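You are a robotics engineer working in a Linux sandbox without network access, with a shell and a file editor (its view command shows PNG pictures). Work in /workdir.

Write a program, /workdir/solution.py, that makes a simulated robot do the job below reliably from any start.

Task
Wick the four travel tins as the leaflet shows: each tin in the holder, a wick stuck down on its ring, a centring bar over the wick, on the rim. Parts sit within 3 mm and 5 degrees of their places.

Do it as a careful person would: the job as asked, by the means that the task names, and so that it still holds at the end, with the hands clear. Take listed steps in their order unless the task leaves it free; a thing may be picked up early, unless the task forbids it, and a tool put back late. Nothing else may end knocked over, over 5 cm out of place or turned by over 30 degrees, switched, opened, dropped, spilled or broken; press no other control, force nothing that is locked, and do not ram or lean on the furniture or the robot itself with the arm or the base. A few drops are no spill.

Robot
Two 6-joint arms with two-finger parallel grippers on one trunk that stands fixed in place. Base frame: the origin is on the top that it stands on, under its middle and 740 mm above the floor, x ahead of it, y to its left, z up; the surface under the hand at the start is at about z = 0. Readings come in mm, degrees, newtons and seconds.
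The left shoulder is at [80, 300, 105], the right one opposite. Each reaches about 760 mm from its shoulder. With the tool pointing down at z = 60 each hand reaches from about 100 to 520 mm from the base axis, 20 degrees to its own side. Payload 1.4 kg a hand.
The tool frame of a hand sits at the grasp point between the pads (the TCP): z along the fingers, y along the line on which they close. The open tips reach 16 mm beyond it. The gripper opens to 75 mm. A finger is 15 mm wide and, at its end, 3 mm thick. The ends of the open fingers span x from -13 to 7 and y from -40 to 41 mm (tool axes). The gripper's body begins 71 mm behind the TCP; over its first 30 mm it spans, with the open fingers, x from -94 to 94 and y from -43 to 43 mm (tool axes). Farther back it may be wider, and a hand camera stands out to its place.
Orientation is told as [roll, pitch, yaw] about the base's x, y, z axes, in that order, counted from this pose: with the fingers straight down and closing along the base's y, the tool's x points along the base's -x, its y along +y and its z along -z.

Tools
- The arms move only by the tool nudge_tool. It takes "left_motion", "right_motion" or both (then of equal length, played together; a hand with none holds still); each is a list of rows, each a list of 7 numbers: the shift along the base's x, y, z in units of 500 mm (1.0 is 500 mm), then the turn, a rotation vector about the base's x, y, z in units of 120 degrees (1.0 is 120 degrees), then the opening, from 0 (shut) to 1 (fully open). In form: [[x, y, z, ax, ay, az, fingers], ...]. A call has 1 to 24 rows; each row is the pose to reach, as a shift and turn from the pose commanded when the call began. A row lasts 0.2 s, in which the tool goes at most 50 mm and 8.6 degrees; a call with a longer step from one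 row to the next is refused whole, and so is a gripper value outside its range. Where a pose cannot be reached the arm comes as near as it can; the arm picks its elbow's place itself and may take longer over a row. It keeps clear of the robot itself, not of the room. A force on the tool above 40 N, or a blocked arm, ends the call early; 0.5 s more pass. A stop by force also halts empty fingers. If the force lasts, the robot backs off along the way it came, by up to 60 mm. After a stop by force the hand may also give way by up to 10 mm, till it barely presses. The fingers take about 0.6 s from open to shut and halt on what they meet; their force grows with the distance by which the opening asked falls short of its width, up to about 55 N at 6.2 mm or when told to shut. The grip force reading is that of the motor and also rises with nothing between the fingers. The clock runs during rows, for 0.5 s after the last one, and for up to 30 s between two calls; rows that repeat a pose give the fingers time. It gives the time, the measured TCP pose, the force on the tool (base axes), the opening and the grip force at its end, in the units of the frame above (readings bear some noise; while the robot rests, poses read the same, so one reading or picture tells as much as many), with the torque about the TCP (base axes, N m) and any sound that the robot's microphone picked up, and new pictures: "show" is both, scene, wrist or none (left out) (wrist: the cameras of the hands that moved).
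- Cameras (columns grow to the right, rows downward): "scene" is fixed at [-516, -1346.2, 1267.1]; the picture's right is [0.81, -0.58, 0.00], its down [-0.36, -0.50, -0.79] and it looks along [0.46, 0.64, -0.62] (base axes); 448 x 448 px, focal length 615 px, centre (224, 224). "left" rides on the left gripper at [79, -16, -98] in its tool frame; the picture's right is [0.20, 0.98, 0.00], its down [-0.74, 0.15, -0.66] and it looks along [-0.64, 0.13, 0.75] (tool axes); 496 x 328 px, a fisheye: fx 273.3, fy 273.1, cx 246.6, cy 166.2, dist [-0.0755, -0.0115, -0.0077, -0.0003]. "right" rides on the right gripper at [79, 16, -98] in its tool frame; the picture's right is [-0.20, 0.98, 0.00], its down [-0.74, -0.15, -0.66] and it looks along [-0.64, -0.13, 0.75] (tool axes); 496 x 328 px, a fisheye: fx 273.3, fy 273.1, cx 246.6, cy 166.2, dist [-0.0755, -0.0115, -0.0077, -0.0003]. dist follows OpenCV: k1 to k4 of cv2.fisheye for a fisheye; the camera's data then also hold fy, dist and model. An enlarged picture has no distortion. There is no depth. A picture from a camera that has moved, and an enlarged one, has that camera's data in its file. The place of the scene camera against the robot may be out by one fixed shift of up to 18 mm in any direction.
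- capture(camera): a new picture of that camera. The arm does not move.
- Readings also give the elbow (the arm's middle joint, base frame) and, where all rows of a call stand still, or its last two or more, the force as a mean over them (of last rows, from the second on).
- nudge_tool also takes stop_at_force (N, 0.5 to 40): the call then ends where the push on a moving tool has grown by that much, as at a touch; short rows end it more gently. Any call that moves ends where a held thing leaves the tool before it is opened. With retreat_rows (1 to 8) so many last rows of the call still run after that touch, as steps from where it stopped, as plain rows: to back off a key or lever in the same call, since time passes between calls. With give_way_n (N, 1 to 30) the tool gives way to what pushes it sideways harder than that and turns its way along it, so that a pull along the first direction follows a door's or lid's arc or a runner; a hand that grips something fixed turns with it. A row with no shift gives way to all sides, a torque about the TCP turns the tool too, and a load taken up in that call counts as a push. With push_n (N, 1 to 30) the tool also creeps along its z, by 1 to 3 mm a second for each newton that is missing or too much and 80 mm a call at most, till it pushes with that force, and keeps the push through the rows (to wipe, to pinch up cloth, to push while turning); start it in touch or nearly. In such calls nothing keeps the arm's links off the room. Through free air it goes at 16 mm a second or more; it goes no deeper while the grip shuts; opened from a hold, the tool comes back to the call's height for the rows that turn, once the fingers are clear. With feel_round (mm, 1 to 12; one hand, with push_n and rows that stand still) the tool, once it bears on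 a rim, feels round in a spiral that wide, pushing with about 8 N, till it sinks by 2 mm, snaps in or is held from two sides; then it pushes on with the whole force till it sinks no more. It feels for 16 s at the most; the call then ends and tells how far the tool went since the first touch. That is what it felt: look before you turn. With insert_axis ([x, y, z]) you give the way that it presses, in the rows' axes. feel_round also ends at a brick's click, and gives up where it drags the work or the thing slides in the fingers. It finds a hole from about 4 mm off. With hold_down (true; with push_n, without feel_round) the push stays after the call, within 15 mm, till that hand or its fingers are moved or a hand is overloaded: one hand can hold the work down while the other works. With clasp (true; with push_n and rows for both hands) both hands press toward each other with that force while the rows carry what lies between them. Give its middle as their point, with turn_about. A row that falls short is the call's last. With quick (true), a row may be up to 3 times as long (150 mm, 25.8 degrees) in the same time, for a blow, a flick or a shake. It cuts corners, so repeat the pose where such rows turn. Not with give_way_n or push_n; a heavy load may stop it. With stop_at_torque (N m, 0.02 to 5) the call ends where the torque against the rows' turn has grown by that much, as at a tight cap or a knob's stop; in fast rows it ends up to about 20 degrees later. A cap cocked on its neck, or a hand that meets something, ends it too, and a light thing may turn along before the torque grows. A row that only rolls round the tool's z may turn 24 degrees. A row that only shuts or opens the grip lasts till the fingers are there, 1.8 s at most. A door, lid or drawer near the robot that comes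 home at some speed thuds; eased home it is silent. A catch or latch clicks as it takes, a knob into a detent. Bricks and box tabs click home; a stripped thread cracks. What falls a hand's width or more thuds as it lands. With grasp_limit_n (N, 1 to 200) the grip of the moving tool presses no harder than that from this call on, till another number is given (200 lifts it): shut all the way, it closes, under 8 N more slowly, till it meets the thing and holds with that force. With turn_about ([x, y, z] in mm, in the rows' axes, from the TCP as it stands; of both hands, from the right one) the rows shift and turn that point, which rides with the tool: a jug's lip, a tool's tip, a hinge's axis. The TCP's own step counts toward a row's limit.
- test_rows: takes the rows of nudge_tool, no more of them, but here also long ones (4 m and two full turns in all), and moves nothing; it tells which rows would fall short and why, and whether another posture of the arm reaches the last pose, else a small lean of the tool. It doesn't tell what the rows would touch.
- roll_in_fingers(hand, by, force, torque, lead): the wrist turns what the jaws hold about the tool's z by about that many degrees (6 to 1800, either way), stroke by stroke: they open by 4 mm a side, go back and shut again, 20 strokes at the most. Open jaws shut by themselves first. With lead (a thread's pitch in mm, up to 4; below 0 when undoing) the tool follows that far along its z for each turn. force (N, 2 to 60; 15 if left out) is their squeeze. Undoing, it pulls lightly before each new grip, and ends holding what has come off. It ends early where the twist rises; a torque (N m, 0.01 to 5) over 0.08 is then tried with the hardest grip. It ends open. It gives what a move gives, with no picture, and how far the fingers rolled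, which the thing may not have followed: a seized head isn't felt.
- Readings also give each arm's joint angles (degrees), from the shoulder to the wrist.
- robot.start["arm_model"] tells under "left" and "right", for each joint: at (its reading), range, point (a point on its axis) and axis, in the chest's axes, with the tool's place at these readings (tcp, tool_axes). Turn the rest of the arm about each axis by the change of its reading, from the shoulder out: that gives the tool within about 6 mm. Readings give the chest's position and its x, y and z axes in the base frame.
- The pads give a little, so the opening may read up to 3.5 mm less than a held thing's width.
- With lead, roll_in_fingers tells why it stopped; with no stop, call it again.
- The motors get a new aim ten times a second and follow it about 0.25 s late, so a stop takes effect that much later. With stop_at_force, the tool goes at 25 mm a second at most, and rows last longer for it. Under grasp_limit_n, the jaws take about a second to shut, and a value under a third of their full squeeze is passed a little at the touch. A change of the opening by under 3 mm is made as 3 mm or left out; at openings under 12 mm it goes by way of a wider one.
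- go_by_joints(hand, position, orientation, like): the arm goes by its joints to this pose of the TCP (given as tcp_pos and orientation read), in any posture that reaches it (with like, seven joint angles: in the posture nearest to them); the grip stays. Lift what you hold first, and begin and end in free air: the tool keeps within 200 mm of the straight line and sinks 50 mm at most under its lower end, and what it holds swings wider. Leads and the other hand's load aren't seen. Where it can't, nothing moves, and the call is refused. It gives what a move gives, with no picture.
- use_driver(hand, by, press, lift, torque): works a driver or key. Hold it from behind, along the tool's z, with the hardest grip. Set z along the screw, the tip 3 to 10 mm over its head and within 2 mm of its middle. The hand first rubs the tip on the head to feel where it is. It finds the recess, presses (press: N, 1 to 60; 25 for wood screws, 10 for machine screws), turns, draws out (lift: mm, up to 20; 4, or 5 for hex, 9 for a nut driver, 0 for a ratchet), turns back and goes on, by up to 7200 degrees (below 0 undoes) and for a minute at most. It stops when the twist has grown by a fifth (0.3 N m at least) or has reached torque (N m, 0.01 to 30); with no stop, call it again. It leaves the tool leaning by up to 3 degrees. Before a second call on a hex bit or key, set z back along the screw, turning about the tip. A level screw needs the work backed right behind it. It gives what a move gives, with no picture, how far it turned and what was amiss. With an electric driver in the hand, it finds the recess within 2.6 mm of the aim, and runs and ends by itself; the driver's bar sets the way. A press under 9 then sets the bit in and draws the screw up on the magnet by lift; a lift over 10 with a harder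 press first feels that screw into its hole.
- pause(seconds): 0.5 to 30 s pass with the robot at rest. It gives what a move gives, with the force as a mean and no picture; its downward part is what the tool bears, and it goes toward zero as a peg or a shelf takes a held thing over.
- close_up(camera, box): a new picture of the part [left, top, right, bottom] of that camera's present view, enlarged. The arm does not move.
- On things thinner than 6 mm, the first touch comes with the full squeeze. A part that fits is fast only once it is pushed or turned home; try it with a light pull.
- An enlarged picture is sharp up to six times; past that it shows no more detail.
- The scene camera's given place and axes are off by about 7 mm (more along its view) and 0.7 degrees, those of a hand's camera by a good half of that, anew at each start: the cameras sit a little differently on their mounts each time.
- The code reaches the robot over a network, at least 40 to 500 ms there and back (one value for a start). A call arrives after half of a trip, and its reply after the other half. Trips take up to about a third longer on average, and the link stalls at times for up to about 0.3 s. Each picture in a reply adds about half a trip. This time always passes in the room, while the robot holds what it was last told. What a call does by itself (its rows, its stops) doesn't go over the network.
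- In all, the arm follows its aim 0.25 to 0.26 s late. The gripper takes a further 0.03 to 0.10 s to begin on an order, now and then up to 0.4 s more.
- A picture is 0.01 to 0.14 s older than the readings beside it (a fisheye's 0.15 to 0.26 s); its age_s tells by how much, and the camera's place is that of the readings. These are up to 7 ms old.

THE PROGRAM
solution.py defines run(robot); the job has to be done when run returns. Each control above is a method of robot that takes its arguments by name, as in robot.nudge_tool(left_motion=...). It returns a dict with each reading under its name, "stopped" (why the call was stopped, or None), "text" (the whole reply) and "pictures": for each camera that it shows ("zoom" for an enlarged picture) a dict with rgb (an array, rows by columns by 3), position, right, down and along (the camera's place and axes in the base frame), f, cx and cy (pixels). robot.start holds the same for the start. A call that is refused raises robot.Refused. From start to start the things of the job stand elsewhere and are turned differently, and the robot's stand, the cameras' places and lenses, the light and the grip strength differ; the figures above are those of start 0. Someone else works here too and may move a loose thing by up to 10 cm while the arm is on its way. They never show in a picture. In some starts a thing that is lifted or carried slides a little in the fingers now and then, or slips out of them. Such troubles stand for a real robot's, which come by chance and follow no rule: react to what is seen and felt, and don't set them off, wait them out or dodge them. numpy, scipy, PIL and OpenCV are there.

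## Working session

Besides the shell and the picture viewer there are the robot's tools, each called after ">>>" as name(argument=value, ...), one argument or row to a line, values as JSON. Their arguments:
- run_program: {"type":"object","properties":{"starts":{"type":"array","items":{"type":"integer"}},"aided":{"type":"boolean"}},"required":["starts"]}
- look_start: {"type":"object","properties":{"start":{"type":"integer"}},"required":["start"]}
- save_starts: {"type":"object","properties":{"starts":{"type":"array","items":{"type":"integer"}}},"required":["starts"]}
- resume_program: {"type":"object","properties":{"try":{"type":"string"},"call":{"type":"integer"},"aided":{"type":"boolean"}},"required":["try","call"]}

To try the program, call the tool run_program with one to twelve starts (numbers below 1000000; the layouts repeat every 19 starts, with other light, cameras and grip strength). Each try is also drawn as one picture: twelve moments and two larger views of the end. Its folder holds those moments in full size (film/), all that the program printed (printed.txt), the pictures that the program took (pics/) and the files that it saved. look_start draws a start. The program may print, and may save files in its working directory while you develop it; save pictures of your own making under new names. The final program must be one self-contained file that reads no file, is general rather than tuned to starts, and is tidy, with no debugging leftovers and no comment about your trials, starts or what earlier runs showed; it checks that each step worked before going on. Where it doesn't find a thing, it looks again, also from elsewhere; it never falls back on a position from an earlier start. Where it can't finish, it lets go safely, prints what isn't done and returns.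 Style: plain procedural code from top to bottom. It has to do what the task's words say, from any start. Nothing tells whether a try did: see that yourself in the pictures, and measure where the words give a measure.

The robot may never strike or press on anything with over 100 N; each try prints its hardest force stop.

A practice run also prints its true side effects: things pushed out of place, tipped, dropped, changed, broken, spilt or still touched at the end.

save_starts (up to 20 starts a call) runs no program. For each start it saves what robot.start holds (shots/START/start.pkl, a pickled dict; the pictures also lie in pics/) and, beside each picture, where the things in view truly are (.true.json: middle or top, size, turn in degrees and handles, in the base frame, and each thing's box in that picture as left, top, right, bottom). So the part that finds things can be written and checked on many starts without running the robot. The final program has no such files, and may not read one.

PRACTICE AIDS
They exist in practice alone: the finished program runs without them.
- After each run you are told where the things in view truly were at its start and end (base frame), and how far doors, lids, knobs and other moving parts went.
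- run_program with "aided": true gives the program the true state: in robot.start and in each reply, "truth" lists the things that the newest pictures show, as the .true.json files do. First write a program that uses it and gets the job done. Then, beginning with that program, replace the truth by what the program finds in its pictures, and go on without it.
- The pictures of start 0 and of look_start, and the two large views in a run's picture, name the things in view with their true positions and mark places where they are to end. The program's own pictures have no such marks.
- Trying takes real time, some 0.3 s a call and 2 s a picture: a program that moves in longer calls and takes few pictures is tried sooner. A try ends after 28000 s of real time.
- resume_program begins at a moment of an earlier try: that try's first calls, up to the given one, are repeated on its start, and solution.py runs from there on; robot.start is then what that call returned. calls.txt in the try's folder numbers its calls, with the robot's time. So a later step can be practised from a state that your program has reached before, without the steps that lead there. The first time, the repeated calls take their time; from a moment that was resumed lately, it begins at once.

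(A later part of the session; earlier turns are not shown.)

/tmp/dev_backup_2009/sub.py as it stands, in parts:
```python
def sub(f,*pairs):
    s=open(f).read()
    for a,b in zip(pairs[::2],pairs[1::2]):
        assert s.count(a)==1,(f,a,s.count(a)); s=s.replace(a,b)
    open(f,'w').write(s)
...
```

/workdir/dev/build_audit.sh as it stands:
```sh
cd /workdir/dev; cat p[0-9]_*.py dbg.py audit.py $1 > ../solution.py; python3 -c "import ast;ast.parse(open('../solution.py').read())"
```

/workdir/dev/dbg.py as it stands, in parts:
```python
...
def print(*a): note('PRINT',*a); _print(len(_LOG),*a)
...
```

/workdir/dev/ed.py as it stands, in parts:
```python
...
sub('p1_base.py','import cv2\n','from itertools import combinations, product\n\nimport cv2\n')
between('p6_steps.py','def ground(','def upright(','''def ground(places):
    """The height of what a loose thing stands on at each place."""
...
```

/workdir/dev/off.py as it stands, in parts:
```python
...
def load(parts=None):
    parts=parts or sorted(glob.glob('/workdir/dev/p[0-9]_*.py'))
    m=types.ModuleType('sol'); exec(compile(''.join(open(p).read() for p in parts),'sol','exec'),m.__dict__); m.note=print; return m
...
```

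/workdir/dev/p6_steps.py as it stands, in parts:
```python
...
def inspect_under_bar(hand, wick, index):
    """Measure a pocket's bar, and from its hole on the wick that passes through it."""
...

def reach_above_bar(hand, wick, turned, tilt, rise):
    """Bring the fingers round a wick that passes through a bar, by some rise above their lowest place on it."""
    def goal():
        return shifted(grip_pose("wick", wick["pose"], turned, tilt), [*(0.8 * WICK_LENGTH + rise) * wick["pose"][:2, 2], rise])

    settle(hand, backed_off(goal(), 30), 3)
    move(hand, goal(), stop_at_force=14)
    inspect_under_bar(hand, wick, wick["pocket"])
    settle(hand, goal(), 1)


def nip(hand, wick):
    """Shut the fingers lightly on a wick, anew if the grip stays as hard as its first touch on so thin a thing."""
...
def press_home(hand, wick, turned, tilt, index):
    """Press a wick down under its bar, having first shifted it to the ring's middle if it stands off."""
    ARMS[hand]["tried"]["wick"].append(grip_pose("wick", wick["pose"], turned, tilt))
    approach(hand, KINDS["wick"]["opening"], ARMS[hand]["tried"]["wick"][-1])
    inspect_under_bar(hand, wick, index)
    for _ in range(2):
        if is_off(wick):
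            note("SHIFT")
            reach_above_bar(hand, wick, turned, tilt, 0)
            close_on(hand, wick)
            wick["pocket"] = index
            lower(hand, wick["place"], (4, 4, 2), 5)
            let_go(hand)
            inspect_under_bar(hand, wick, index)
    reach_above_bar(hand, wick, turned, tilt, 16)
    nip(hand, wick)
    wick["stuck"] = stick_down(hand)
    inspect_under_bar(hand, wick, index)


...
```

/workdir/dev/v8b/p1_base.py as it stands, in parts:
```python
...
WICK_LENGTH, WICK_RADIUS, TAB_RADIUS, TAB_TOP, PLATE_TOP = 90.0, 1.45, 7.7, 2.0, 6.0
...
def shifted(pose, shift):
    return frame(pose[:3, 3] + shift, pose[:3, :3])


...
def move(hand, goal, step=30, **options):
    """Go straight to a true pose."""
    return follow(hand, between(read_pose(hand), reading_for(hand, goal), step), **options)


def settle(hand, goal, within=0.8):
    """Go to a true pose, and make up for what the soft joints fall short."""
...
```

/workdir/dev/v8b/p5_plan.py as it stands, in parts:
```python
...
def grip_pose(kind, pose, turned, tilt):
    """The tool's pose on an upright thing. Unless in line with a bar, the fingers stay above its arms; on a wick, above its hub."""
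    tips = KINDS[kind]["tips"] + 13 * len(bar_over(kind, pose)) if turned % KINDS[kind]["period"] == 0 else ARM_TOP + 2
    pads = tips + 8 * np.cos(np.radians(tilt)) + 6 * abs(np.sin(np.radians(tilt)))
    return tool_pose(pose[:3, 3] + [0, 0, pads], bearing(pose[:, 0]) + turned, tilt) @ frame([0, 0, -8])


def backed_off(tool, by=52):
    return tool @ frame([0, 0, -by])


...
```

```bash
cd /workdir/dev; export OMP_NUM_THREADS=1 OPENBLAS_NUM_THREADS=1; python3 an7.py 052 054; python3 - <<'E'
import pickle,numpy as np
np.set_printoptions(suppress=True,linewidth=220,precision=1)
rows=pickle.load(open('/tmp/rows7.pkl','rb')); print(len(rows),sum(r['ok'] for r in rows))
for r in rows:
    if not r['ok']:
        print(r['tag'],r['hand'],'e',*r['e'][-2:],'ln',*[l[:2] for l in r['ln'][-2:]])
        for s in r['seq']: print('    ',s['p'],s['F'],s['op'],s['ff'],s['ori'])
E
```

```text
210 202
052_start173 k15 i3 C [28, 36, 28] right e [ 1.3 -1.1  0.1] [-0.7  0.3 -0.1] ln [ 0.1 -0.2] [ 2.4 -0.3]
     [0. 0. 0.] [-0.7  0.6 -1.1] 23.7 0.0 [ -2.1 -12.9  91.5]
     [ 0.1 -0.1 -0.5] [ 0.   0.3 -0.5] 1.9 10.4 [ -2.  -13.   91.1]
     [-0.3 -0.5 -1.6] [ 0.7 -0.5  8.7] 1.9 9.3 [ -2.2 -13.1  91.1]
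     [-0.2 -0.6 -3.8] [0.  0.2 0.1] 24.1 0.0 [ -2.  -12.8  91. ]
     [-11.8   1.4  45.5] [-0.3  0.8 -0.3] 24.1 0.1 [ -1.9 -12.6  90.9]
052_start181 k5 i1 R [26, 32, 26] right e [ 0.3  0.8 -0.2] [1.4 0.6 0.2] ln [0.5 0.3] [ 0.6 -0.5]
     [0. 0. 0.] [ 0.9 -0.7 -0.3] 23.5 0.1 [ -0.9 -16.4  87.1]
     [-0.2 -1.   0.3] [-0.5  0.2  0.4] 1.9 10.9 [ -1.1 -16.3  87.1]
     [-0.9 -1.1 -1. ] [ 0.7 -0.4 10. ] 1.9 11.3 [ -1.3 -16.7  87.1]
     [-1.  -0.8 -4.6] [-0.   0.1  0.3] 24.0 0.0 [ -1.1 -16.3  87. ]
     [-11.9  -0.3  45. ] [-0.6  0.4 -1.3] 24.0 0.0 [ -1.1 -16.2  86.9]
052_start181 k13 i1 R [27, 34, 27] right e [ 1.3 -0.4  0.3] [ 1.1 -0.8  0.2] ln [ 0.  -0.9] [ 0.5 -0.8]
     [0. 0. 0.] [-0.2  0.4  0.3] 23.5 0.2 [ -1.3 -16.2  87.6]
     [-0.4  0.2 -1. ] [-0.6 -0.4  3.8] 1.9 10.9 [ -1.  -16.3  87.2]
     [-0.8  0.3 -2.4] [-0.2 -0.3  6.9] 1.9 10.6 [ -1.1 -16.5  87.2]
     [-0.3  0.6 -2.7] [ 0.6 -0.2 11.1] 1.9 10.8 [ -1.2 -16.8  87.2]
     [-0.3  0.7 -5.8] [-1.  -0.4  0.7] 24.0 0.1 [ -1.3 -16.3  87.3]
     [-10.9   1.6  41.2] [-1.7 -0.5 -1.8] 24.0 0.1 [ -1.3 -16.2  87.2]
052_start185 k3 i3 C [27, 35, 27] right e [ 0.7 -0.8  0.1] [ 0.6 -1.1  0.1] ln [-0.5 -0.5] [-0.1 -0.4]
     [0. 0. 0.] [ 1.4 -2.2  0.8] 23.5 0.1 [ 3.4 -8.1 73.3]
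     [0.4 0.1 0.3] [-0.4 -0.2 -0.3] 1.6 18.5 [ 3.5 -8.  73.2]
     [-0.2  0.8 -1.5] [ 0.2 -1.1 11.4] 1.6 18.4 [ 3.2 -8.3 73.3]
     [ 0.3  1.  -4.9] [-0.7  0.6  0.5] 23.8 0.2 [ 3.2 -8.3 73.4]
     [-8.3  0.6 44.3] [ 0.3  0.3 -0.6] 23.8 0.0 [ 3.2 -8.2 73.2]
052_start186 k1 i1 C [28, 34, 28] right e [-0.5 -0.6 -0.1] [-0.9 -0.6  0. ] ln [-0.6  0.4] [0.4 0.2]
     [0. 0. 0.] [ 0.3 -0.3  0.7] 24.4 0.1 [  0.5 -14.1  73. ]
     [ 0.4  0.  -0.8] [ 0.1  0.1 -0.2] 1.7 20.7 [  0.5 -14.1  73. ]
     [-0.4  0.4 -2.7] [ 0.4 -0.4 16.2] 1.7 21.9 [  0.2 -14.2  72.9]
     [-0.2  1.5 -7.6] [ 0.3  0.7 -0.5] 23.8 0.1 [  0.7 -14.2  72.8]
     [-9.6 -1.2 42.3] [-0.5  0.8 -1.1] 23.8 0.0 [  0.5 -14.2  72.6]
054_start187 i1 29/33/29 right e [-0.2  0.3 -0.1] [0.7 1.1 0. ] ln [1.1 0.5] [-0.1 -0.4]
     [0. 0. 0.] [ 0.2 -1.9  1. ] 23.2 0.0 [ -4.4 -12.1  81.3]
     [-0.2 -0.9  0.3] [-0.2 -0.3 -0.6] 1.9 8.4 [ -4.4 -12.   81.3]
     [-0.1 -0.2 -1.4] [-0.6 -0.9 11.9] 1.9 8.8 [ -4.9 -12.1  81.4]
     [ 0.2  0.6 -4.2] [-0.7  0.7 -0.5] 23.9 0.1 [ -4.6 -11.7  81.4]
     [-9.4  1.  45.3] [-0.8  0.2 -0.1] 23.9 0.0 [ -4.6 -11.5  81.2]
054_start192 i3 28/37/28 left e [-2.7 -1.4 -0. ] [-2.3  0.4  0. ] ln [ 0.8 -0.5] [0. 0.]
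     [0. 0. 0.] [-0.2 -1.8  1.3] 24.0 0.0 [-2.4 12.6 61.2]
     [ 0.   0.  -0.2] [ 0.3 -0.1 -0.5] 1.9 11.0 [-2.4 12.6 61.2]
     [-1.3 -0.8 -1.7] [0.5 0.7 4.7] 1.9 11.0 [-2.7 13.2 61.1]
     [-2.  -0.7 -2.1] [1.3 1.8 5.5] 1.9 11.5 [-2.7 13.5 61.1]
     [-4.8 -0.4 -3. ] [ 1.  -0.5  9.2] 1.9 11.3 [-2.8 14.4 60.9]
     [-1.2 -0.2 -9.3] [0.9 0.5 0.2] 23.8 0.0 [-2.4 12.8 61.1]
     [ 8.9  0.9 40.9] [-0.4  2.  -0.9] 23.8 0.0 [-2.4 12.7 61.1]
054_start195 i3 27/31/27 left e [0.4 1.4 0.3] [ 0.5 -1.1  0.2] ln [-1.6 -1.2] [0.1 0.7]
     [0. 0. 0.] [ 0.6 -0.7  0. ] 23.6 0.0 [  3.7 -13.6 -91.1]
     [ 0.1 -0.3 -0.5] [-1.1  0.5  0.3] 1.9 9.3 [  3.7 -13.6 -91.1]
     [-0.3 -0.1 -2. ] [1.6 0.5 8.5] 1.9 9.3 [  3.9 -13.8 -91.1]
     [ 1.1  0.3 -2.3] [ 1.4  1.  10.4] 1.9 8.5 [  4.1 -14.2 -91.2]
     [-0.3 -0.9 -5.8] [-0.1 -0.8  0.5] 23.9 0.1 [  4.  -13.5 -91.2]
     [-9.9 -1.4 41.9] [-1.7 -1.1 -1.9] 23.9 0.1 [  4.1 -13.6 -91.1]
```

```bash
cd /workdir/dev; python3 - <<'E'
import pickle,numpy as np
np.set_printoptions(suppress=True,linewidth=220,precision=2)
rows=pickle.load(open('/tmp/rows7.pkl','rb'))
def feats(r):
    s=r['seq']; nip=s[1]; pr=s[-3]; rel=s[-2]; back=s[-1]
    return dict(F=pr['F'][2],Fxy=np.hypot(*pr['F'][:2]),ff=nip['ff'],n=len(s)-4,dx_press=abs(pr['p'][0]-nip['p'][0]),dy_press=abs(pr['p'][1]-nip['p'][1]),dz_press=nip['p'][2]-pr['p'][2],
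      dx_rel=abs(rel['p'][0]-pr['p'][0]),dy_rel=abs(rel['p'][1]-pr['p'][1]),dz_rel=pr['p'][2]-rel['p'][2],ex=abs(r['e'][-2][0]),ey=abs(r['e'][-2][1]),e2=np.hypot(*r['e'][-1][:2]),lean0=np.hypot(*r['ln'][-2][:2]),lean1=np.hypot(*r['ln'][-1][:2]),
      pitch=abs(nip['ori'][1]),roll=abs(nip['ori'][0]),dpitch=abs(pr['ori'][1]-nip['ori'][1]),droll=abs(pr['ori'][0]-nip['ori'][0]),trel=rel['t']-pr['t'],tpress=pr['t']-s[-4]['t'], idx=int(r['tag'].split(' i')[1][0]))
Fs=[feats(r) for r in rows]; ok=np.array([r['ok'] for r in rows])
for k in Fs[0]:
    v=np.array([f[k] for f in Fs],float); print(f'{k:9}',np.percentile(v[ok],[5,25,50,75,95]),'| fail',v[~ok],'| pct',np.array([(v[ok]<x).mean() for x in v[~ok]]).mean().round(2))
E
```

```text
F         [ 9.2  10.1  11.1  12.47 14.5 ] | fail [ 8.7 10.  11.1 11.4 16.2 11.9  9.2 10.4] | pct 0.42
Fxy       [0.22 0.52 0.81 1.1  1.61] | fail [0.86 0.81 0.63 1.1  0.58 1.06 1.08 1.72] | pct 0.6
ff        [ 8.2   8.6   9.   10.3  29.68] | fail [10.4 10.9 10.9 18.5 20.7  8.4 11.   9.3] | pct 0.73
n         [1. 1. 1. 1. 2.] | fail [1. 1. 2. 1. 1. 1. 3. 2.] | pct 0.35
dx_press  [0.01 0.13 0.29 0.46 0.79] | fail [0.41 0.69 0.08 0.61 0.84 0.09 4.82 0.99] | pct 0.72
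dy_press  [0.05 0.19 0.32 0.69 1.02] | fail [0.39 0.14 0.4  0.65 0.37 0.72 0.37 0.62] | pct 0.58
dz_press  [1.1  1.32 1.7  2.1  2.9 ] | fail [1.1 1.3 1.7 1.8 1.9 1.7 2.8 1.8] | pct 0.48
dx_rel    [0.02 0.18 0.43 0.69 1.06] | fail [0.1  0.02 0.   0.55 0.28 0.27 3.57 1.38] | pct 0.45
dy_rel    [0.05 0.31 0.68 1.01 1.51] | fail [0.1  0.3  0.1  0.27 1.13 0.85 0.14 1.23] | pct 0.39
dz_rel    [1.9  2.7  3.   3.5  4.29] | fail [2.2 3.6 3.1 3.4 4.9 2.8 6.3 3.5] | pct 0.66
ex        [0.05 0.22 0.4  0.75 1.36] | fail [1.32 0.28 1.3  0.7  0.5  0.16 2.72 0.43] | pct 0.66
ey        [0.09 0.34 0.63 1.05 1.87] | fail [1.1  0.84 0.38 0.84 0.57 0.28 1.39 1.41] | pct 0.59
e2        [0.23 0.78 1.08 1.44 1.85] | fail [0.76 1.56 1.4  1.26 1.05 1.26 2.38 1.25] | pct 0.66
lean0     [0.24 0.48 0.71 0.92 1.46] | fail [0.19 0.56 0.95 0.65 0.7  1.24 0.95 1.96] | pct 0.6
lean1     [0.15 0.52 0.78 1.   1.69] | fail [2.37 0.74 0.99 0.43 0.4  0.44 0.   0.7 ] | pct 0.38
pitch     [ 8.2   9.9  11.8  12.5  15.87] | fail [13.  16.3 16.3  8.  14.1 12.  12.6 13.6] | pct 0.72
roll      [0.2  0.93 1.6  2.5  4.49] | fail [2.  1.1 1.  3.5 0.5 4.4 2.4 3.7] | pct 0.58
dpitch    [0.  0.1 0.1 0.2 0.4] | fail [0.1 0.4 0.5 0.3 0.1 0.1 1.8 0.6] | pct 0.64
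droll     [0.2  0.23 0.3  0.4  0.6 ] | fail [0.2 0.2 0.2 0.3 0.3 0.5 0.4 0.4] | pct 0.35
trel      [1.3 1.4 1.5 1.6 1.7] | fail [1.3 1.6 1.6 1.6 1.5 1.4 1.4 1.5] | pct 0.38
tpress    [1.3 2.  2.1 2.2 2.4] | fail [2.  2.3 1.4 2.1 2.  2.  1.3 1.4] | pct 0.26
idx       [0. 0. 1. 2. 3.] | fail [3. 1. 1. 3. 1. 1. 3. 3.] | pct 0.52
```

```bash
cd /workdir/dev; python3 - <<'E'
import json,glob,collections
C=collections.defaultdict(list)
for d in sorted(glob.glob('../runs/0[45]*')):
    try: TT=json.load(open(d+'/trials.json'))
    except: continue
    for t in TT:
        b=t['t1']
        if None in b[:2]: continue
        C[(d[8:11],t['v'])].append(abs(b[1]-b[0])<2)
for k,v in C.items(): print(k,sum(v),len(v))
E
for i in 1 2 3 4; do echo "=== var$i"; cat var$i.py; done
```

```text
=== var1
NTRIALS=20
def choose(k): return dict(none=8<=k<12)
=== var2
NTRIALS=60
def choose(k): return dict(v='ABCDEF'[(k+k//12)%6])
_stick_down=stick_down
def stick_down(hand):
    v=VAR.get('v','A')
    def go(dz,n=3,**k): return play(hand,[shifted(read_pose(hand),[0,0,dz])]*n,**k)[hand+'_wrist_force'][2]
    if v in 'ADE': _stick_down(hand)
    if v=='B':
        for _ in range(6):
            if go(-1.2)>2.5: break
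    if v=='C':
        go(0,5,grasp_limit_n=4); play(hand,[shifted(read_pose(hand),[0,0,-z]) for z in (1.5,3,4.5,6,6)])
    if v=='D':
        play(hand,[read_pose(hand)]*8,grasp_limit_n=3)
    if v=='E':
        ARMS[hand]['opening']=24/75; h=ARMS[hand]['held']; ARMS[hand]['held']=None
        play(hand,[shifted(read_pose(hand),[0,0,-z]) for z in (3,5,5)]); ARMS[hand]['held']=h
    if v=='F':
        for _ in range(8):
            if go(-2.5)>18: break
    return True
=== var3
NTRIALS=56
def choose(k): return dict(v='NACLMGS'[k%7])
def method(hand,w,place,tool,index):
    v=VAR['v']
    def go(dz,n=3,**k): return play(hand,[shifted(read_pose(hand),[0,0,dz])]*n,**k)[hand+'_wrist_force'][2]
    if v=='N': return
    for _ in range(2 if v=='G' else 1):
        close_on(hand,w); held=true_pose(hand)@w['grip']; w['pocket']=index
        if v=='S': play(hand,[shifted(read_pose(hand),[0,0,-z]) for z in np.arange(1,21)*0.3])
        else: lower(hand,held,(4,4,2) if v in 'LM' else (),8)
        if v in 'CM': go(0,5,grasp_limit_n=4); play(hand,[shifted(read_pose(hand),[0,0,-z]) for z in (1.5,3,4.5,6,6)])
        elif v!='S': stick_down(hand)
        ARMS[hand]['held']=None; set_fingers(hand,24)
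        if v=='G': settle(hand,tool,1)
=== var4
NTRIALS=24
_o=int(_rng.integers(4))
def choose(k): return dict(v='PQRT'[(k+k//4+_o)%4])
def method(hand,w,place,tool,index):
    v=VAR['v']
    def ramp(depth,n,**k): play(hand,[shifted(read_pose(hand),[0,0,-z]) for z in np.linspace(0,depth,n+1)[1:]],**k)
    ARMS[hand]['opening']=0; play(hand,[read_pose(hand)]*3,grasp_limit_n=dict(P=1,Q=2,R=4,T=4)[v])
    ramp(7 if v=='T' else 11,10)
    if v=='T': ramp(3,6,grasp_limit_n=1)
    set_fingers(hand,24)Traceback (most recent call last):
  File "<stdin>", line 9, in <module>
KeyError: 'v'
```

```bash
cd /workdir/dev; python3 - <<'E'
import json,glob,collections
C=collections.defaultdict(list)
for d in sorted(glob.glob('../runs/0[45]*')):
    try: TT=json.load(open(d+'/trials.json'))
    except: continue
    for t in TT:
        b=t.get('t1')
        if not b or None in b[:2]: continue
        C[(d[8:11],t.get('v'))].append(abs(b[1]-b[0])<2)
for k,v in C.items(): print(k,sum(v),len(v))
E
```

```text
('042', None) 0 2
('043', None) 0 7
('044', None) 9 12
('045', 'A') 1 6
('045', 'B') 2 5
('045', 'C') 5 6
('045', 'D') 2 4
('045', 'E') 3 7
('045', 'F') 2 5
('046', 'N') 0 8
('046', 'A') 5 8
('046', 'C') 7 8
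('046', 'L') 5 8
('046', 'M') 7 8
('046', 'G') 6 8
('046', 'S') 5 8
('047', 'T') 26 31
('047', 'P') 21 29
('047', 'Q') 22 30
('047', 'R') 23 29
('048', 'T') 27 33
('048', 'Y') 27 33
('048', 'ctl') 52 54
('049', 'V') 43 69
('049', 'W') 29 74
('050', 'K') 46 109
('050', 'U') 45 55
('051', 'A') 65 74
('051', 'B') 64 68
('052', 'R') 79 81
('052', 'C') 86 89
```

```bash
cd /workdir/dev; python3 - <<'E'
import pickle,numpy as np
np.set_printoptions(suppress=True,linewidth=220,precision=1)
D=pickle.load(open('../runs/054_start192/log.pkl','rb'))
for r in D['recs']:
    if r['tag']=='sits' and np.linalg.norm(r['place'][:2,3]-[315,-45])<15 and r['truth']:
        T=r['truth']; g=lambda n:min(([*t['centre'][:3],t['tilt'],t['yaw']] for t in T if n in t['name']),key=lambda q:np.hypot(q[0]-320,q[1]+40),default=None)
        print(r['n'],r['v'],D['views'][r['v']]['hand'],r['kind'],r['args'][1],'lean',np.degrees(r['pose'][:2,2]),'| tin',g('travel tin'),'wick',g('tabbed'),'bar',g('centring'))
E
```

```text
141 51 left tin [0.6 0.4 0.3] lean [ 0.5 -0.2] | tin [320.0, -39.0, 25.0, 0, -59.0] wick [461.0, -101.0, 51.0, 0, 95.0] bar [458.0, -318.0, 11.0, 0, -16.0]
294 87 right wick [ 0.9 -1.1 -0. ] lean [ 0.9 -0. ] | tin [320.0, -39.0, 25.0, 0, -58.0] wick [321.0, -40.0, 55.0, 0, 140.0] bar [458.0, -318.0, 11.0, 0, -16.0]
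346 97 right bar [ 0.1 -0.9  0. ] lean [-0.5  0.1] | tin [320.0, -39.0, 25.0, 0, -59.0] wick [321.0, -40.0, 55.0, 0, 140.0] bar [320.0, -40.0, 48.0, 0, -180.0]
415 114 left bar [ 0.7 -1.  -0. ] lean [-0.1  0.9] | tin [320.0, -39.0, 25.0, 0, -59.0] wick [321.0, -40.0, 55.0, 0, 140.0] bar [320.0, -40.0, 48.0, 0, -180.0]
416 115 left wick [ 0.1 -1.7  0.2] lean [ 0.4 -0.4] | tin [320.0, -39.0, 25.0, 0, -59.0] wick [321.0, -40.0, 55.0, 0, 140.0] bar [320.0, -40.0, 48.0, 0, -180.0]
419 116 left bar [ 0.6 -0.9 -0.1] lean [-0.  1.] | tin [320.0, -39.0, 25.0, 0, -59.0] wick [321.0, -40.0, 55.0, 0, 140.0] bar [320.0, -40.0, 48.0, 0, -180.0]
420 117 left wick [ 0.3 -1.5  0.1] lean [ 0.3 -0.3] | tin [320.0, -39.0, 25.0, 0, -59.0] wick [321.0, -40.0, 55.0, 0, 140.0] bar [320.0, -40.0, 48.0, 0, -180.0]
433 118 left bar [ 1.  -1.4 -0.1] lean [1.2 1.1] | tin [320.0, -39.0, 25.0, 0, -59.0] wick [322.0, -41.0, 55.0, 0, 140.0] bar [321.0, -40.0, 48.0, 0, -180.0]
434 119 left wick [ 0.8 -2.3 -0.1] lean [0.4 0.3] | tin [320.0, -39.0, 25.0, 0, -59.0] wick [322.0, -41.0, 55.0, 0, 140.0] bar [321.0, -40.0, 48.0, 0, -180.0]
440 120 right bar [ 1.4 -1.3  0.1] lean [ 0.5 -1.5] | tin [320.0, -39.0, 25.0, 0, -59.0] wick [322.0, -41.0, 55.0, 0, 140.0] bar [321.0, -40.0, 48.0, 0, -180.0]
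441 121 right wick [-0.1 -2.4 -0. ] lean [0.9 0.3] | tin [320.0, -39.0, 25.0, 0, -59.0] wick [322.0, -41.0, 55.0, 0, 140.0] bar [321.0, -40.0, 48.0, 0, -180.0]
444 122 right bar [ 1.4 -1.4  0. ] lean [ 0.4 -1.4] | tin [320.0, -39.0, 25.0, 0, -59.0] wick [322.0, -41.0, 55.0, 0, 140.0] bar [321.0, -40.0, 48.0, 0, -180.0]
445 123 right wick [-0.2  0.2  0.2] lean [ 3.  -1.3] | tin [320.0, -39.0, 25.0, 0, -59.0] wick [322.0, -41.0, 55.0, 0, 140.0] bar [321.0, -40.0, 48.0, 0, -180.0]
457 124 right bar [ 0.9 -0.9  0.1] lean [ 1.7 -1.7] | tin [320.0, -39.0, 25.0, 0, -59.0] wick [323.0, -41.0, 55.0, 0, 140.0] bar [322.0, -41.0, 48.0, 0, -180.0]
458 125 right wick [ 0.7 -2.3  0. ] lean [ 1.  -0.2] | tin [320.0, -39.0, 25.0, 0, -59.0] wick [323.0, -41.0, 55.0, 0, 140.0] bar [322.0, -41.0, 48.0, 0, -180.0]
465 126 left bar [ 2.1 -1.6 -0.2] lean [-0.4  0.1] | tin [320.0, -39.0, 25.0, 0, -59.0] wick [323.0, -41.0, 55.0, 0, 140.0] bar [322.0, -41.0, 48.0, 0, -180.0]
466 127 left wick [ 0.8 -2.7  0.3] lean [ 0.9 -0.2] | tin [320.0, -39.0, 25.0, 0, -59.0] wick [323.0, -41.0, 55.0, 0, 140.0] bar [322.0, -41.0, 48.0, 0, -180.0]
469 128 left bar [ 1.7 -1.5 -0.1] lean [-0.4  0.3] | tin [320.0, -39.0, 25.0, 0, -59.0] wick [323.0, -41.0, 55.0, 0, 140.0] bar [322.0, -41.0, 48.0, 0, -180.0]
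470 129 left wick [ 0.8 -1.7  0.3] lean [ 1.1 -0.7] | tin [320.0, -39.0, 25.0, 0, -59.0] wick [323.0, -41.0, 55.0, 0, 140.0] bar [322.0, -41.0, 48.0, 0, -180.0]
478 130 left bar [ 2.7  0.8 -0.2] lean [-0.5  0.2] | tin [320.0, -39.0, 25.0, 0, -58.0] wick [323.0, -39.0, 55.0, 0, 140.0] bar [323.0, -38.0, 48.0, 0, -179.0]
479 131 left wick [ 2.2 -1.4  0.1] lean [ 0.7 -0.1] | tin [320.0, -39.0, 25.0, 0, -58.0] wick [323.0, -39.0, 55.0, 0, 140.0] bar [323.0, -38.0, 48.0, 0, -179.0]
482 132 left bar [ 2.4  0.9 -0.1] lean [-0.2  0.3] | tin [320.0, -39.0, 25.0, 0, -58.0] wick [323.0, -39.0, 55.0, 0, 140.0] bar [323.0, -38.0, 48.0, 0, -179.0]
483 133 left wick [ 2.1 -0.9  0.2] lean [ 1.  -0.2] | tin [320.0, -39.0, 25.0, 0, -58.0] wick [323.0, -39.0, 55.0, 0, 140.0] bar [323.0, -38.0, 48.0, 0, -179.0]
493 134 left bar [ 2.4  1.2 -0.2] lean [-0.5  0.3] | tin [320.0, -39.0, 25.0, 0, -58.0] wick [323.0, -39.0, 55.0, 0, 139.0] bar [323.0, -38.0, 48.0, 0, -179.0]
494 135 left wick [ 1.9  0.  -0.1] lean [ 0.9 -0.4] | tin [320.0, -39.0, 25.0, 0, -58.0] wick [323.0, -39.0, 55.0, 0, 139.0] bar [323.0, -38.0, 48.0, 0, -179.0]
497 136 left bar [ 2.5  1.3 -0.3] lean [-0.3  0.3] | tin [320.0, -39.0, 25.0, 0, -58.0] wick [323.0, -39.0, 55.0, 0, 139.0] bar [323.0, -38.0, 48.0, 0, -179.0]
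498 137 left wick [ 2.2 -0.7  0. ] lean [ 0.6 -0.3] | tin [320.0, -39.0, 25.0, 0, -58.0] wick [323.0, -39.0, 55.0, 0, 139.0] bar [323.0, -38.0, 48.0, 0, -179.0]
504 138 left bar [ 3.1  0.5 -0.2] lean [-0.5  0.1] | tin [320.0, -39.0, 25.0, 0, -59.0] wick [324.0, -39.0, 55.0, 0, 139.0] bar [323.0, -39.0, 48.0, 0, -179.0]
505 139 left wick [ 2.3 -1.2  0.1] lean [ 1.2 -0.5] | tin [320.0, -39.0, 25.0, 0, -59.0] wick [324.0, -39.0, 55.0, 0, 139.0] bar [323.0, -39.0, 48.0, 0, -179.0]
530 143 right bar [-0.9  1.5 -0.1] lean [-0.6  0.1] | tin [319.0, -39.0, 25.0, 0, -59.0] wick [320.0, -38.0, 55.0, 4, 139.0] bar [319.0, -38.0, 48.0, 0, -180.0]
535 144 right bar [-0.5  1.6 -0.1] lean [-0.2 -1.1] | tin [319.0, -39.0, 25.0, 0, -59.0] wick [320.0, -38.0, 55.0, 4, 139.0] bar [319.0, -38.0, 48.0, 0, -180.0]
536 145 right wick [ 0.6 -2.7  0.2] lean [-2.3  2.3] | tin [319.0, -39.0, 25.0, 0, -59.0] wick [320.0, -38.0, 55.0, 4, 139.0] bar [319.0, -38.0, 48.0, 0, -180.0]
539 146 right bar [-0.9  1.8 -0.2] lean [-0.2 -0.8] | tin [319.0, -39.0, 25.0, 0, -59.0] wick [320.0, -38.0, 55.0, 4, 139.0] bar [319.0, -38.0, 48.0, 0, -180.0]
540 147 right wick [ 2.1 -1.6  0.3] lean [-3.5  1.5] | tin [319.0, -39.0, 25.0, 0, -59.0] wick [320.0, -38.0, 55.0, 4, 139.0] bar [319.0, -38.0, 48.0, 0, -180.0]
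548 148 right bar [ 0.4  0.7 -0.1] lean [-0.5 -0.6] | tin [319.0, -40.0, 25.0, 0, -59.0] wick [320.0, -40.0, 55.0, 0, 139.0] bar [320.0, -39.0, 48.0, 0, -180.0]
549 149 right wick [-0.4 -0.6 -0.1] lean [ 0.6 -0. ] | tin [319.0, -40.0, 25.0, 0, -59.0] wick [320.0, -40.0, 55.0, 0, 139.0] bar [320.0, -39.0, 48.0, 0, -180.0]
552 150 right bar [ 0.4  0.7 -0.2] lean [-0.4 -0.7] | tin [319.0, -40.0, 25.0, 0, -59.0] wick [320.0, -40.0, 55.0, 0, 139.0] bar [320.0, -39.0, 48.0, 0, -180.0]
553 151 right wick [ 0.3 -1.1  0.1] lean [ 0.1 -0.1] | tin [319.0, -40.0, 25.0, 0, -59.0] wick [320.0, -40.0, 55.0, 0, 139.0] bar [320.0, -39.0, 48.0, 0, -180.0]
560 152 right bar [ 1.6 -2.4 -0.1] lean [-0.6 -0.8] | tin [320.0, -39.0, 25.0, 0, -59.0] wick [321.0, -42.0, 55.0, 0, 140.0] bar [321.0, -42.0, 48.0, 0, -179.0]
561 153 right wick [-1.  -2.1 -0. ] lean [1. 0.] | tin [320.0, -39.0, 25.0, 0, -59.0] wick [321.0, -42.0, 55.0, 0, 140.0] bar [321.0, -42.0, 48.0, 0, -179.0]
584 157 left bar [ 1.8  1.4 -0.2] lean [-0.3 -0.5] | tin [320.0, -40.0, 25.0, 0, -59.0] wick [322.0, -40.0, 55.0, 3, 140.0] bar [322.0, -38.0, 48.0, 0, 180.0]
590 158 right bar [ 2.3  1.  -0. ] lean [-0.3  1. ] | tin [320.0, -40.0, 25.0, 0, -59.0] wick [322.0, -40.0, 55.0, 3, 140.0] bar [322.0, -38.0, 48.0, 0, 180.0]
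591 159 right wick [ 2.9 -1.2  0. ] lean [ 0.6 -0. ] | tin [320.0, -40.0, 25.0, 0, -59.0] wick [322.0, -40.0, 55.0, 3, 140.0] bar [322.0, -38.0, 48.0, 0, 180.0]
594 160 right bar [2.1 0.8 0.1] lean [-0.3  1.2] | tin [320.0, -40.0, 25.0, 0, -59.0] wick [322.0, -40.0, 55.0, 3, 140.0] bar [322.0, -38.0, 48.0, 0, 180.0]
595 161 right wick [ 2.2 -0.7  0. ] lean [ 0.5 -0.2] | tin [320.0, -40.0, 25.0, 0, -59.0] wick [322.0, -40.0, 55.0, 3, 140.0] bar [322.0, -38.0, 48.0, 0, 180.0]
603 162 right bar [ 0.3 -1.6  0.1] lean [1.6 1. ] | tin [320.0, -39.0, 25.0, 0, -59.0] wick [321.0, -42.0, 55.0, 0, 139.0] bar [320.0, -41.0, 48.0, 0, -180.0]
604 163 right wick [-0.9 -1.3  0. ] lean [0. 0.] | tin [320.0, -39.0, 25.0, 0, -59.0] wick [321.0, -42.0, 55.0, 0, 139.0] bar [320.0, -41.0, 48.0, 0, -180.0]
607 164 right bar [ 1.1 -1.6  0.1] lean [-0.6  1. ] | tin [320.0, -39.0, 25.0, 0, -59.0] wick [321.0, -42.0, 55.0, 0, 139.0] bar [320.0, -41.0, 48.0, 0, -180.0]
608 165 right wick [ 0.1 -1.4  0.1] lean [ 0.7 -1.4] | tin [320.0, -39.0, 25.0, 0, -59.0] wick [321.0, -42.0, 55.0, 0, 139.0] bar [320.0, -41.0, 48.0, 0, -180.0]
614 166 right bar [ 1.4 -1.6  0.1] lean [-1.1  0.7] | tin [320.0, -39.0, 25.0, 0, -60.0] wick [321.0, -41.0, 55.0, 0, 139.0] bar [321.0, -41.0, 48.0, 0, 179.0]
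615 167 right wick [-0.2 -2.1  0. ] lean [0. 0.] | tin [320.0, -39.0, 25.0, 0, -60.0] wick [321.0, -41.0, 55.0, 0, 139.0] bar [321.0, -41.0, 48.0, 0, 179.0]
622 168 left bar [ 1.1 -1.4 -0.1] lean [-0.1  0.9] | tin [320.0, -39.0, 25.0, 0, -60.0] wick [321.0, -41.0, 55.0, 0, 139.0] bar [321.0, -41.0, 48.0, 0, 179.0]
623 169 left wick [ 0.1 -1.3 -0. ] lean [ 0.6 -0.5] | tin [320.0, -39.0, 25.0, 0, -60.0] wick [321.0, -41.0, 55.0, 0, 139.0] bar [321.0, -41.0, 48.0, 0, 179.0]
626 170 left bar [ 1.  -1.4 -0.1] lean [-0.1  0.8] | tin [320.0, -39.0, 25.0, 0, -60.0] wick [321.0, -41.0, 55.0, 0, 139.0] bar [321.0, -41.0, 48.0, 0, 179.0]
627 171 left wick [-0.1 -2.1  0.3] lean [ 0.7 -0.6] | tin [320.0, -39.0, 25.0, 0, -60.0] wick [321.0, -41.0, 55.0, 0, 139.0] bar [321.0, -41.0, 48.0, 0, 179.0]
634 172 left bar [ 1.4 -1.6 -0.1] lean [1.1 0.9] | tin [320.0, -39.0, 25.0, 0, -60.0] wick [322.0, -41.0, 55.0, 0, 139.0] bar [321.0, -41.0, 48.0, 0, 179.0]
635 173 left wick [ 0.5 -3.1 -0.1] lean [0.2 1. ] | tin [320.0, -39.0, 25.0, 0, -60.0] wick [322.0, -41.0, 55.0, 0, 139.0] bar [321.0, -41.0, 48.0, 0, 179.0]
641 174 right bar [ 1.8 -1.6  0.1] lean [ 0.3 -1.5] | tin [320.0, -39.0, 25.0, 0, -60.0] wick [322.0, -41.0, 55.0, 0, 139.0] bar [321.0, -41.0, 48.0, 0, 179.0]
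642 175 right wick [ 0.2 -2.4  0. ] lean [0. 0.] | tin [320.0, -39.0, 25.0, 0, -60.0] wick [322.0, -41.0, 55.0, 0, 139.0] bar [321.0, -41.0, 48.0, 0, 179.0]
645 176 right bar [ 1.8 -1.6  0. ] lean [ 0.3 -1.4] | tin [320.0, -39.0, 25.0, 0, -60.0] wick [322.0, -41.0, 55.0, 0, 139.0] bar [321.0, -41.0, 48.0, 0, 179.0]
646 177 right wick [ 0.1 -3.4 -0.1] lean [0.7 0.2] | tin [320.0, -39.0, 25.0, 0, -60.0] wick [322.0, -41.0, 55.0, 0, 139.0] bar [321.0, -41.0, 48.0, 0, 179.0]
655 178 right bar [ 1.4 -1.8 -0. ] lean [ 1.  -1.6] | tin [320.0, -39.0, 25.0, 0, -59.0] wick [323.0, -41.0, 55.0, 0, 139.0] bar [321.0, -41.0, 48.0, 0, 180.0]
656 179 right wick [ 0.1 -3.3 -0.1] lean [ 0.8 -0.2] | tin [320.0, -39.0, 25.0, 0, -59.0] wick [323.0, -41.0, 55.0, 0, 139.0] bar [321.0, -41.0, 48.0, 0, 180.0]
662 180 left bar [ 0.7 -1.3  0.1] lean [ 2.3 -1.1] | tin [320.0, -39.0, 25.0, 0, -59.0] wick [323.0, -41.0, 55.0, 0, 139.0] bar [321.0, -41.0, 48.0, 0, 180.0]
663 181 left wick [-0.4 -1.4  0. ] lean [0. 0.] | tin [320.0, -39.0, 25.0, 0, -59.0] wick [323.0, -41.0, 55.0, 0, 139.0] bar [321.0, -41.0, 48.0, 0, 180.0]
666 182 left bar [ 1.6 -1.4  0.1] lean [-0.3 -0.7] | tin [320.0, -39.0, 25.0, 0, -59.0] wick [323.0, -41.0, 55.0, 0, 139.0] bar [321.0, -41.0, 48.0, 0, 180.0]
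667 183 left wick [-0.1 -3.1 -0. ] lean [0.9 0.4] | tin [320.0, -39.0, 25.0, 0, -59.0] wick [323.0, -41.0, 55.0, 0, 139.0] bar [321.0, -41.0, 48.0, 0, 180.0]
676 184 left bar [ 0.3 -2.4  0.1] lean [ 2.7 -1.2] | tin [320.0, -40.0, 25.0, 0, -60.0] wick [322.0, -43.0, 55.0, 0, 138.0] bar [321.0, -43.0, 48.0, 0, 180.0]
677 185 left wick [-1.5 -1.9  0. ] lean [0. 0.] | tin [320.0, -40.0, 25.0, 0, -60.0] wick [322.0, -43.0, 55.0, 0, 138.0] bar [321.0, -43.0, 48.0, 0, 180.0]
```

```bash
cd /workdir/dev; export OMP_NUM_THREADS=1 OPENBLAS_NUM_THREADS=1; cat > an8.py <<'E'
import json,pickle,sys,glob,re,numpy as np
from scipy.spatial.transform import Rotation as R
np.set_printoptions(suppress=True,linewidth=220,precision=1)
rows=[]
for d in sorted(sum((glob.glob('../runs/'+a+'_*') for a in sys.argv[1:]),[])):
    D=pickle.load(open(d+'/log.pkl','rb')); L=D['log']
    S=[r for r in D['recs'] if r['tag']=='sits' and r['truth']]
    for j,(n,ar,r) in enumerate(L):
        h='left' if 'left_motion' in ar else 'right'
        if n!='nudge_tool' or not(ar[h+'_motion'][0][6]==0 and ar[h+'_motion'][-1][6]>0): continue
        bef=[s for s in S if s['n']<=j][-2:]; aft=[s for s in S if s['n']>j][:2]
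        if [s['kind'] for s in bef+aft]!=['bar','wick']*2 or j-bef[1]['n']>16: continue
        i=j
        while L[i-1][1].get(h+'_motion',[[1]*7])[-1][6]==0: i-=1
        def tru(s):
            T=s['truth']; p=s['place'][:2,3]
            g=lambda n:np.array(min(([*t['centre'][:2],t['tilt']] for t in T if n in t['name']),key=lambda q:np.hypot(q[0]-p[0],q[1]-p[1]),default=[np.nan]*3))
            return [g('travel tin'),g('tabbed'),g('centring')]
        def rp(k): return np.array(L[k][2][h+'_tcp_pos'])
        V=D['views'][bef[1]['v']]; tool=V['camera']@np.linalg.inv(V['mount'])
        rows.append(dict(run=d[8:],hand=h,j=j,bef=[dict(pose=s['pose'],place=s['place']) for s in bef],aft=[dict(pose=s['pose'],place=s['place']) for s in aft],t0=tru(bef[1]),t1=tru(aft[1]),tool=tool,read=V['read'],pnip=rp(i),ppress=rp(j-1),prel=rp(j),
            tool1=D['views'][aft[1]['v']]['camera']@np.linalg.inv(V['mount'])))
pickle.dump(rows,open('/tmp/rows8.pkl','wb')); print(len(rows))
E
python3 an8.py 052 054; python3 - <<'E'
import pickle,numpy as np,collections
np.set_printoptions(suppress=True,linewidth=220,precision=2)
rows=pickle.load(open('/tmp/rows8.pkl','rb'))
G=collections.defaultdict(list); A=[]
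for r in rows:
    y=r['tool'][:3,1]*[1,1,0]; y/=np.linalg.norm(y); x=np.cross(y,[0,0,1]); M=np.array([x[:2],y[:2]])
    if np.isnan(np.r_[r['t0']+r['t1']]).any() or r['t0'][1][2]>1 or r['t1'][1][2]>1: continue
    tin=(r['t0'][0][:2]+r['t1'][0][:2])/2
    w0=M@(r['t0'][1][:2]-tin); w1=M@(r['t1'][1][:2]-tin); b0=M@(r['t0'][2][:2]-tin); b1=M@(r['t1'][2][:2]-tin)
    if np.linalg.norm(np.r_[w0,w1,b0,b1])>12: continue
    def meas(s,z): return M@((s['pose']@[0,0,z,1])[:2]-s['place'][:2,3])
    pad=r['tool']@[0,0,10,1]; pad=pad[:3]+(r['pnip']-r['read'][:3,3]); padm=M@(pad[:2]-r['bef'][1]['place'][:2,3]); dr=M@(r['ppress']-r['pnip'])[:2]
    a=dict(w0=w0,w1=w1,b0=b0,b1=b1,m0=meas(r['bef'][1],0),m45=meas(r['bef'][1],45),m85=meas(r['bef'][1],85),mb=meas(r['bef'][0],15),n0=meas(r['aft'][1],0),n45=meas(r['aft'][1],45),n85=meas(r['aft'][1],85),nb=meas(r['aft'][0],15),pad=padm,dr=dr,roll=np.degrees(r['tool'][2,1]))
    A.append(a); G[r['run'],r['hand']].append(a)
c=lambda k,A=A:np.array([a[k] for a in A])
def st(n,v): print(f'{n:14} mean',v.mean(0),'sd',v.std(0))
print(len(A))
for k in('w0','w1','b1','pad','dr','roll'): st(k,c(k))
st('w1-w0',c('w1')-c('w0'))
for k in('m0','m45','m85','mb'): st(k+'-w0',c(k)-c('w0'))
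st('mb-b0',c('mb')-c('b0'))
for k in('n0','n45','n85','nb'): st(k+'-w1',c(k)-c('w1'))
st('nb-b1',c('nb')-c('b1'))
st('w1-pad',c('w1')-c('pad'))
X=np.c_[c('w0')[:,1],c('pad')[:,1],c('dr')[:,1],c('roll'),np.ones(len(A))]; co=np.linalg.lstsq(X,c('w1')[:,1],rcond=None)[0]; print('y: w0 pad dr roll 1',co,(c('w1')[:,1]-X@co).std())
X=np.c_[c('w0')[:,0],c('pad')[:,0],c('dr')[:,0],np.ones(len(A))]; co=np.linalg.lstsq(X,c('w1')[:,0],rcond=None)[0]; print('x: w0 pad dr 1',co,(c('w1')[:,0]-X@co).std())
for g,a in G.items():
    if len(a)>3: v=c('w1',a)-c('pad',a); print(g,len(a),'w1-pad y',v.mean(0)[1].round(1),v.std(0)[1].round(1),'w1-w0',(c('w1',a)-c('w0',a)).mean(0),'m45-w0',(c('m45',a)-c('w0',a)).mean(0))
E
```

```text
274
266
w0             mean [0.23 0.16] sd [0.86 1.11]
w1             mean [ 0.31 -0.13] sd [0.91 1.26]
b1             mean [0.2  0.05] sd [0.79 1.19]
pad            mean [ 0.73 -0.27] sd [1.19 1.36]
dr             mean [-0.02 -0.08] sd [0.64 0.56]
roll           mean 0.012945250720265518 sd 0.17031166674602546
w1-w0          mean [ 0.08 -0.28] sd [0.43 1.03]
m0-w0          mean [-0.02 -0.12] sd [0.69 0.58]
m45-w0         mean [ 0.05 -0.24] sd [0.63 0.78]
m85-w0         mean [ 0.12 -0.35] sd [0.85 1.17]
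mb-w0          mean [-0.3  -0.09] sd [0.72 0.88]
mb-b0          mean [-0.21 -0.2 ] sd [0.46 0.58]
n0-w1          mean [-0.41  0.07] sd [0.79 0.75]
n45-w1         mean [-0.2  -0.08] sd [0.64 0.71]
n85-w1         mean [-0.02 -0.21] sd [0.74 0.98]
nb-w1          mean [-0.31  0.08] sd [0.72 0.77]
nb-b1          mean [-0.19 -0.1 ] sd [0.46 0.55]
w1-pad         mean [-0.42  0.15] sd [1.06 0.74]
y: w0 pad dr roll 1 [ 0.37  0.64  0.08 -0.03 -0.  ] 0.5627880252904502
x: w0 pad dr 1 [0.88 0.07 0.24 0.06] 0.40094994570306847
('052_start171', 'right') 25 w1-pad y 0.7 0.7 w1-w0 [ 0.17 -0.48] m45-w0 [ 0.3  -0.59]
('052_start173', 'right') 22 w1-pad y 0.3 0.8 w1-w0 [ 0.19 -0.5 ] m45-w0 [-0.13 -0.47]
('052_start177', 'right') 25 w1-pad y 0.2 0.6 w1-w0 [ 0.05 -0.1 ] m45-w0 [ 0.14 -0.24]
('052_start180', 'right') 21 w1-pad y 0.2 0.8 w1-w0 [ 0.04 -0.39] m45-w0 [ 0.   -0.31]
('052_start181', 'right') 12 w1-pad y 0.2 0.9 w1-w0 [ 0.33 -0.83] m45-w0 [-0.16 -0.72]
('052_start181', 'left') 14 w1-pad y -0.2 0.5 w1-w0 [0.07 0.7 ] m45-w0 [0.36 0.64]
('052_start182', 'right') 25 w1-pad y 0.4 0.9 w1-w0 [ 0.14 -0.75] m45-w0 [ 0.06 -0.74]
('052_start183', 'right') 16 w1-pad y 0.2 0.5 w1-w0 [ 0.06 -0.42] m45-w0 [ 0.17 -0.24]
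('052_start184', 'right') 10 w1-pad y 0.0 0.7 w1-w0 [-0.07  0.05] m45-w0 [-0.26  0.07]
('052_start185', 'right') 17 w1-pad y -0.0 0.6 w1-w0 [ 0.04 -0.12] m45-w0 [0.16 0.02]
('052_start186', 'right') 30 w1-pad y -0.1 0.6 w1-w0 [ 0.04 -0.22] m45-w0 [-0.03 -0.05]
('054_start188', 'right') 4 w1-pad y 0.3 0.7 w1-w0 [-0.11 -0.55] m45-w0 [ 0.21 -0.55]
('054_start189', 'right') 4 w1-pad y 0.1 0.8 w1-w0 [ 0.25 -0.5 ] m45-w0 [-0.15 -0.22]
('054_start190', 'right') 5 w1-pad y -0.2 0.5 w1-w0 [ 0.14 -0.74] m45-w0 [ 0.82 -0.56]
('054_start192', 'right') 6 w1-pad y -0.1 1.0 w1-w0 [-0.12 -0.78] m45-w0 [ 0.12 -0.2 ]
('054_start192', 'left') 5 w1-pad y -0.2 0.6 w1-w0 [0.12 0.47] m45-w0 [-0.42  0.37]
('054_start196', 'right') 4 w1-pad y -0.4 0.4 w1-w0 [ 0.39 -0.79] m45-w0 [-0.63 -0.33]
```

```bash
cd /workdir/dev; cat ../runs/05[24]_*/notes.txt | awk '$4=="tin"{print $5}' | sort -n | awk '{a[NR]=$1} END{print NR, a[1],a[2],a[3],a[5],a[10],a[20],a[int(NR/20)],a[int(NR/2)]}'; cat ../runs/05[24]_*/notes.txt | awk '$4=="share"&&$5=="under"{print $6}' | sort -n | awk '{a[NR]=$1} END{print NR, a[1],a[10],a[20],a[int(NR/20)],a[int(NR/10)],a[int(NR/2)]}'; python3 - <<'E'
import pickle,numpy as np,collections
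np.set_printoptions(suppress=True,linewidth=220,precision=2)
rows=pickle.load(open('/tmp/rows8.pkl','rb')); E=[];E2=[]
for r in rows:
    y=r['tool'][:3,1]*[1,1,0]; y/=np.linalg.norm(y); x=np.cross(y,[0,0,1]); M=np.array([x[:2],y[:2]])
    pad=r['tool']@[0,0,8,1]; pad=pad[:3]+(r['pnip']-r['read'][:3,3]); E.append(M@(pad[:2]-(r['bef'][1]['pose']@[0,0,88,1])[:2]))
    E2.append(np.r_[M@(r['aft'][1]['place']-r['bef'][1]['place'])[:2,3]])
print(np.mean(E,0),np.std(E,0),np.percentile(np.abs(E)[:,1],[50,90,99])); print(np.mean(E2,0),np.std(E2,0))
E
```

```text
2195 0 0 0 0 0 0 0.73 0.88
1088 0 0 0 0.53 0.62 0.81
[ 0.   -0.08] [0.49 0.49] [0.36 0.84 1.18]
[-0.74 -0.47] [0.64 0.82]
```

```bash
cd /workdir/dev; for f in ../runs/05[24]_*/notes.txt; do echo -n "$(echo $f | cut -c9-20) "; awk '$4=="tin"&&$5<0.45{printf "%s ", $2}' $f; echo; done
```

```text
052_start171 
052_start173 
052_start177 v413 v414 v415 v467 v468 v469 
052_start180 
052_start181 
052_start182 
052_start183 v262 v263 v264 v317 v318 v319 v375 v376 v377 v398 v399 v400 v417 v418 v419 
052_start184 v181 v182 v183 v200 v201 v202 v206 v207 v208 v225 v226 v227 v231 v232 v233 v250 v251 v252 v256 v257 v258 
052_start185 
052_start186 
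054_start187 
054_start188 
054_start189 
054_start190 
054_start191 
054_start192 
054_start193 
054_start194 
054_start195 
054_start196 
```

```bash
cd /workdir/dev; python3 - <<'E'
from sub import *
sub('p6_steps.py','''def reach_above_bar(hand, wick, turned, tilt, rise):
    """Bring the fingers round a wick that passes through a bar, by some rise above their lowest place on it."""
    def goal():
        return shifted(grip_pose("wick", wick["pose"], turned, tilt), [*(0.8 * WICK_LENGTH + rise) * wick["pose"][:2, 2], rise])

    settle(hand, backed_off(goal(), 30), 3)
    move(hand, goal(), stop_at_force=14)
    inspect_under_bar(hand, wick, wick["pocket"])
    settle(hand, goal(), 1)
''','''def reach_above_bar(hand, wick, target, turned, tilt, rise):
    """Bring the fingers round a wick that passes through a bar: to its "pose" or its "place", by a rise above their lowest hold."""
    def goal():
        pose = wick[target]
        return shifted(grip_pose("wick", pose, turned, tilt), [*(0.8 * WICK_LENGTH + rise) * pose[:2, 2], rise])

    settle(hand, backed_off(goal(), 30), 3)
    move(hand, goal(), stop_at_force=14)
    inspect_under_bar(hand, wick, wick["pocket"])
    settle(hand, goal(), 0.9)
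''','reach_above_bar(hand, wick, turned, tilt, 0)','reach_above_bar(hand, wick, "pose", turned, tilt, 0)',
'reach_above_bar(hand, wick, turned, tilt, 16)','reach_above_bar(hand, wick, "place", turned, tilt, 16)')
E
sh build_audit.sh
```

```text
(no output)
```

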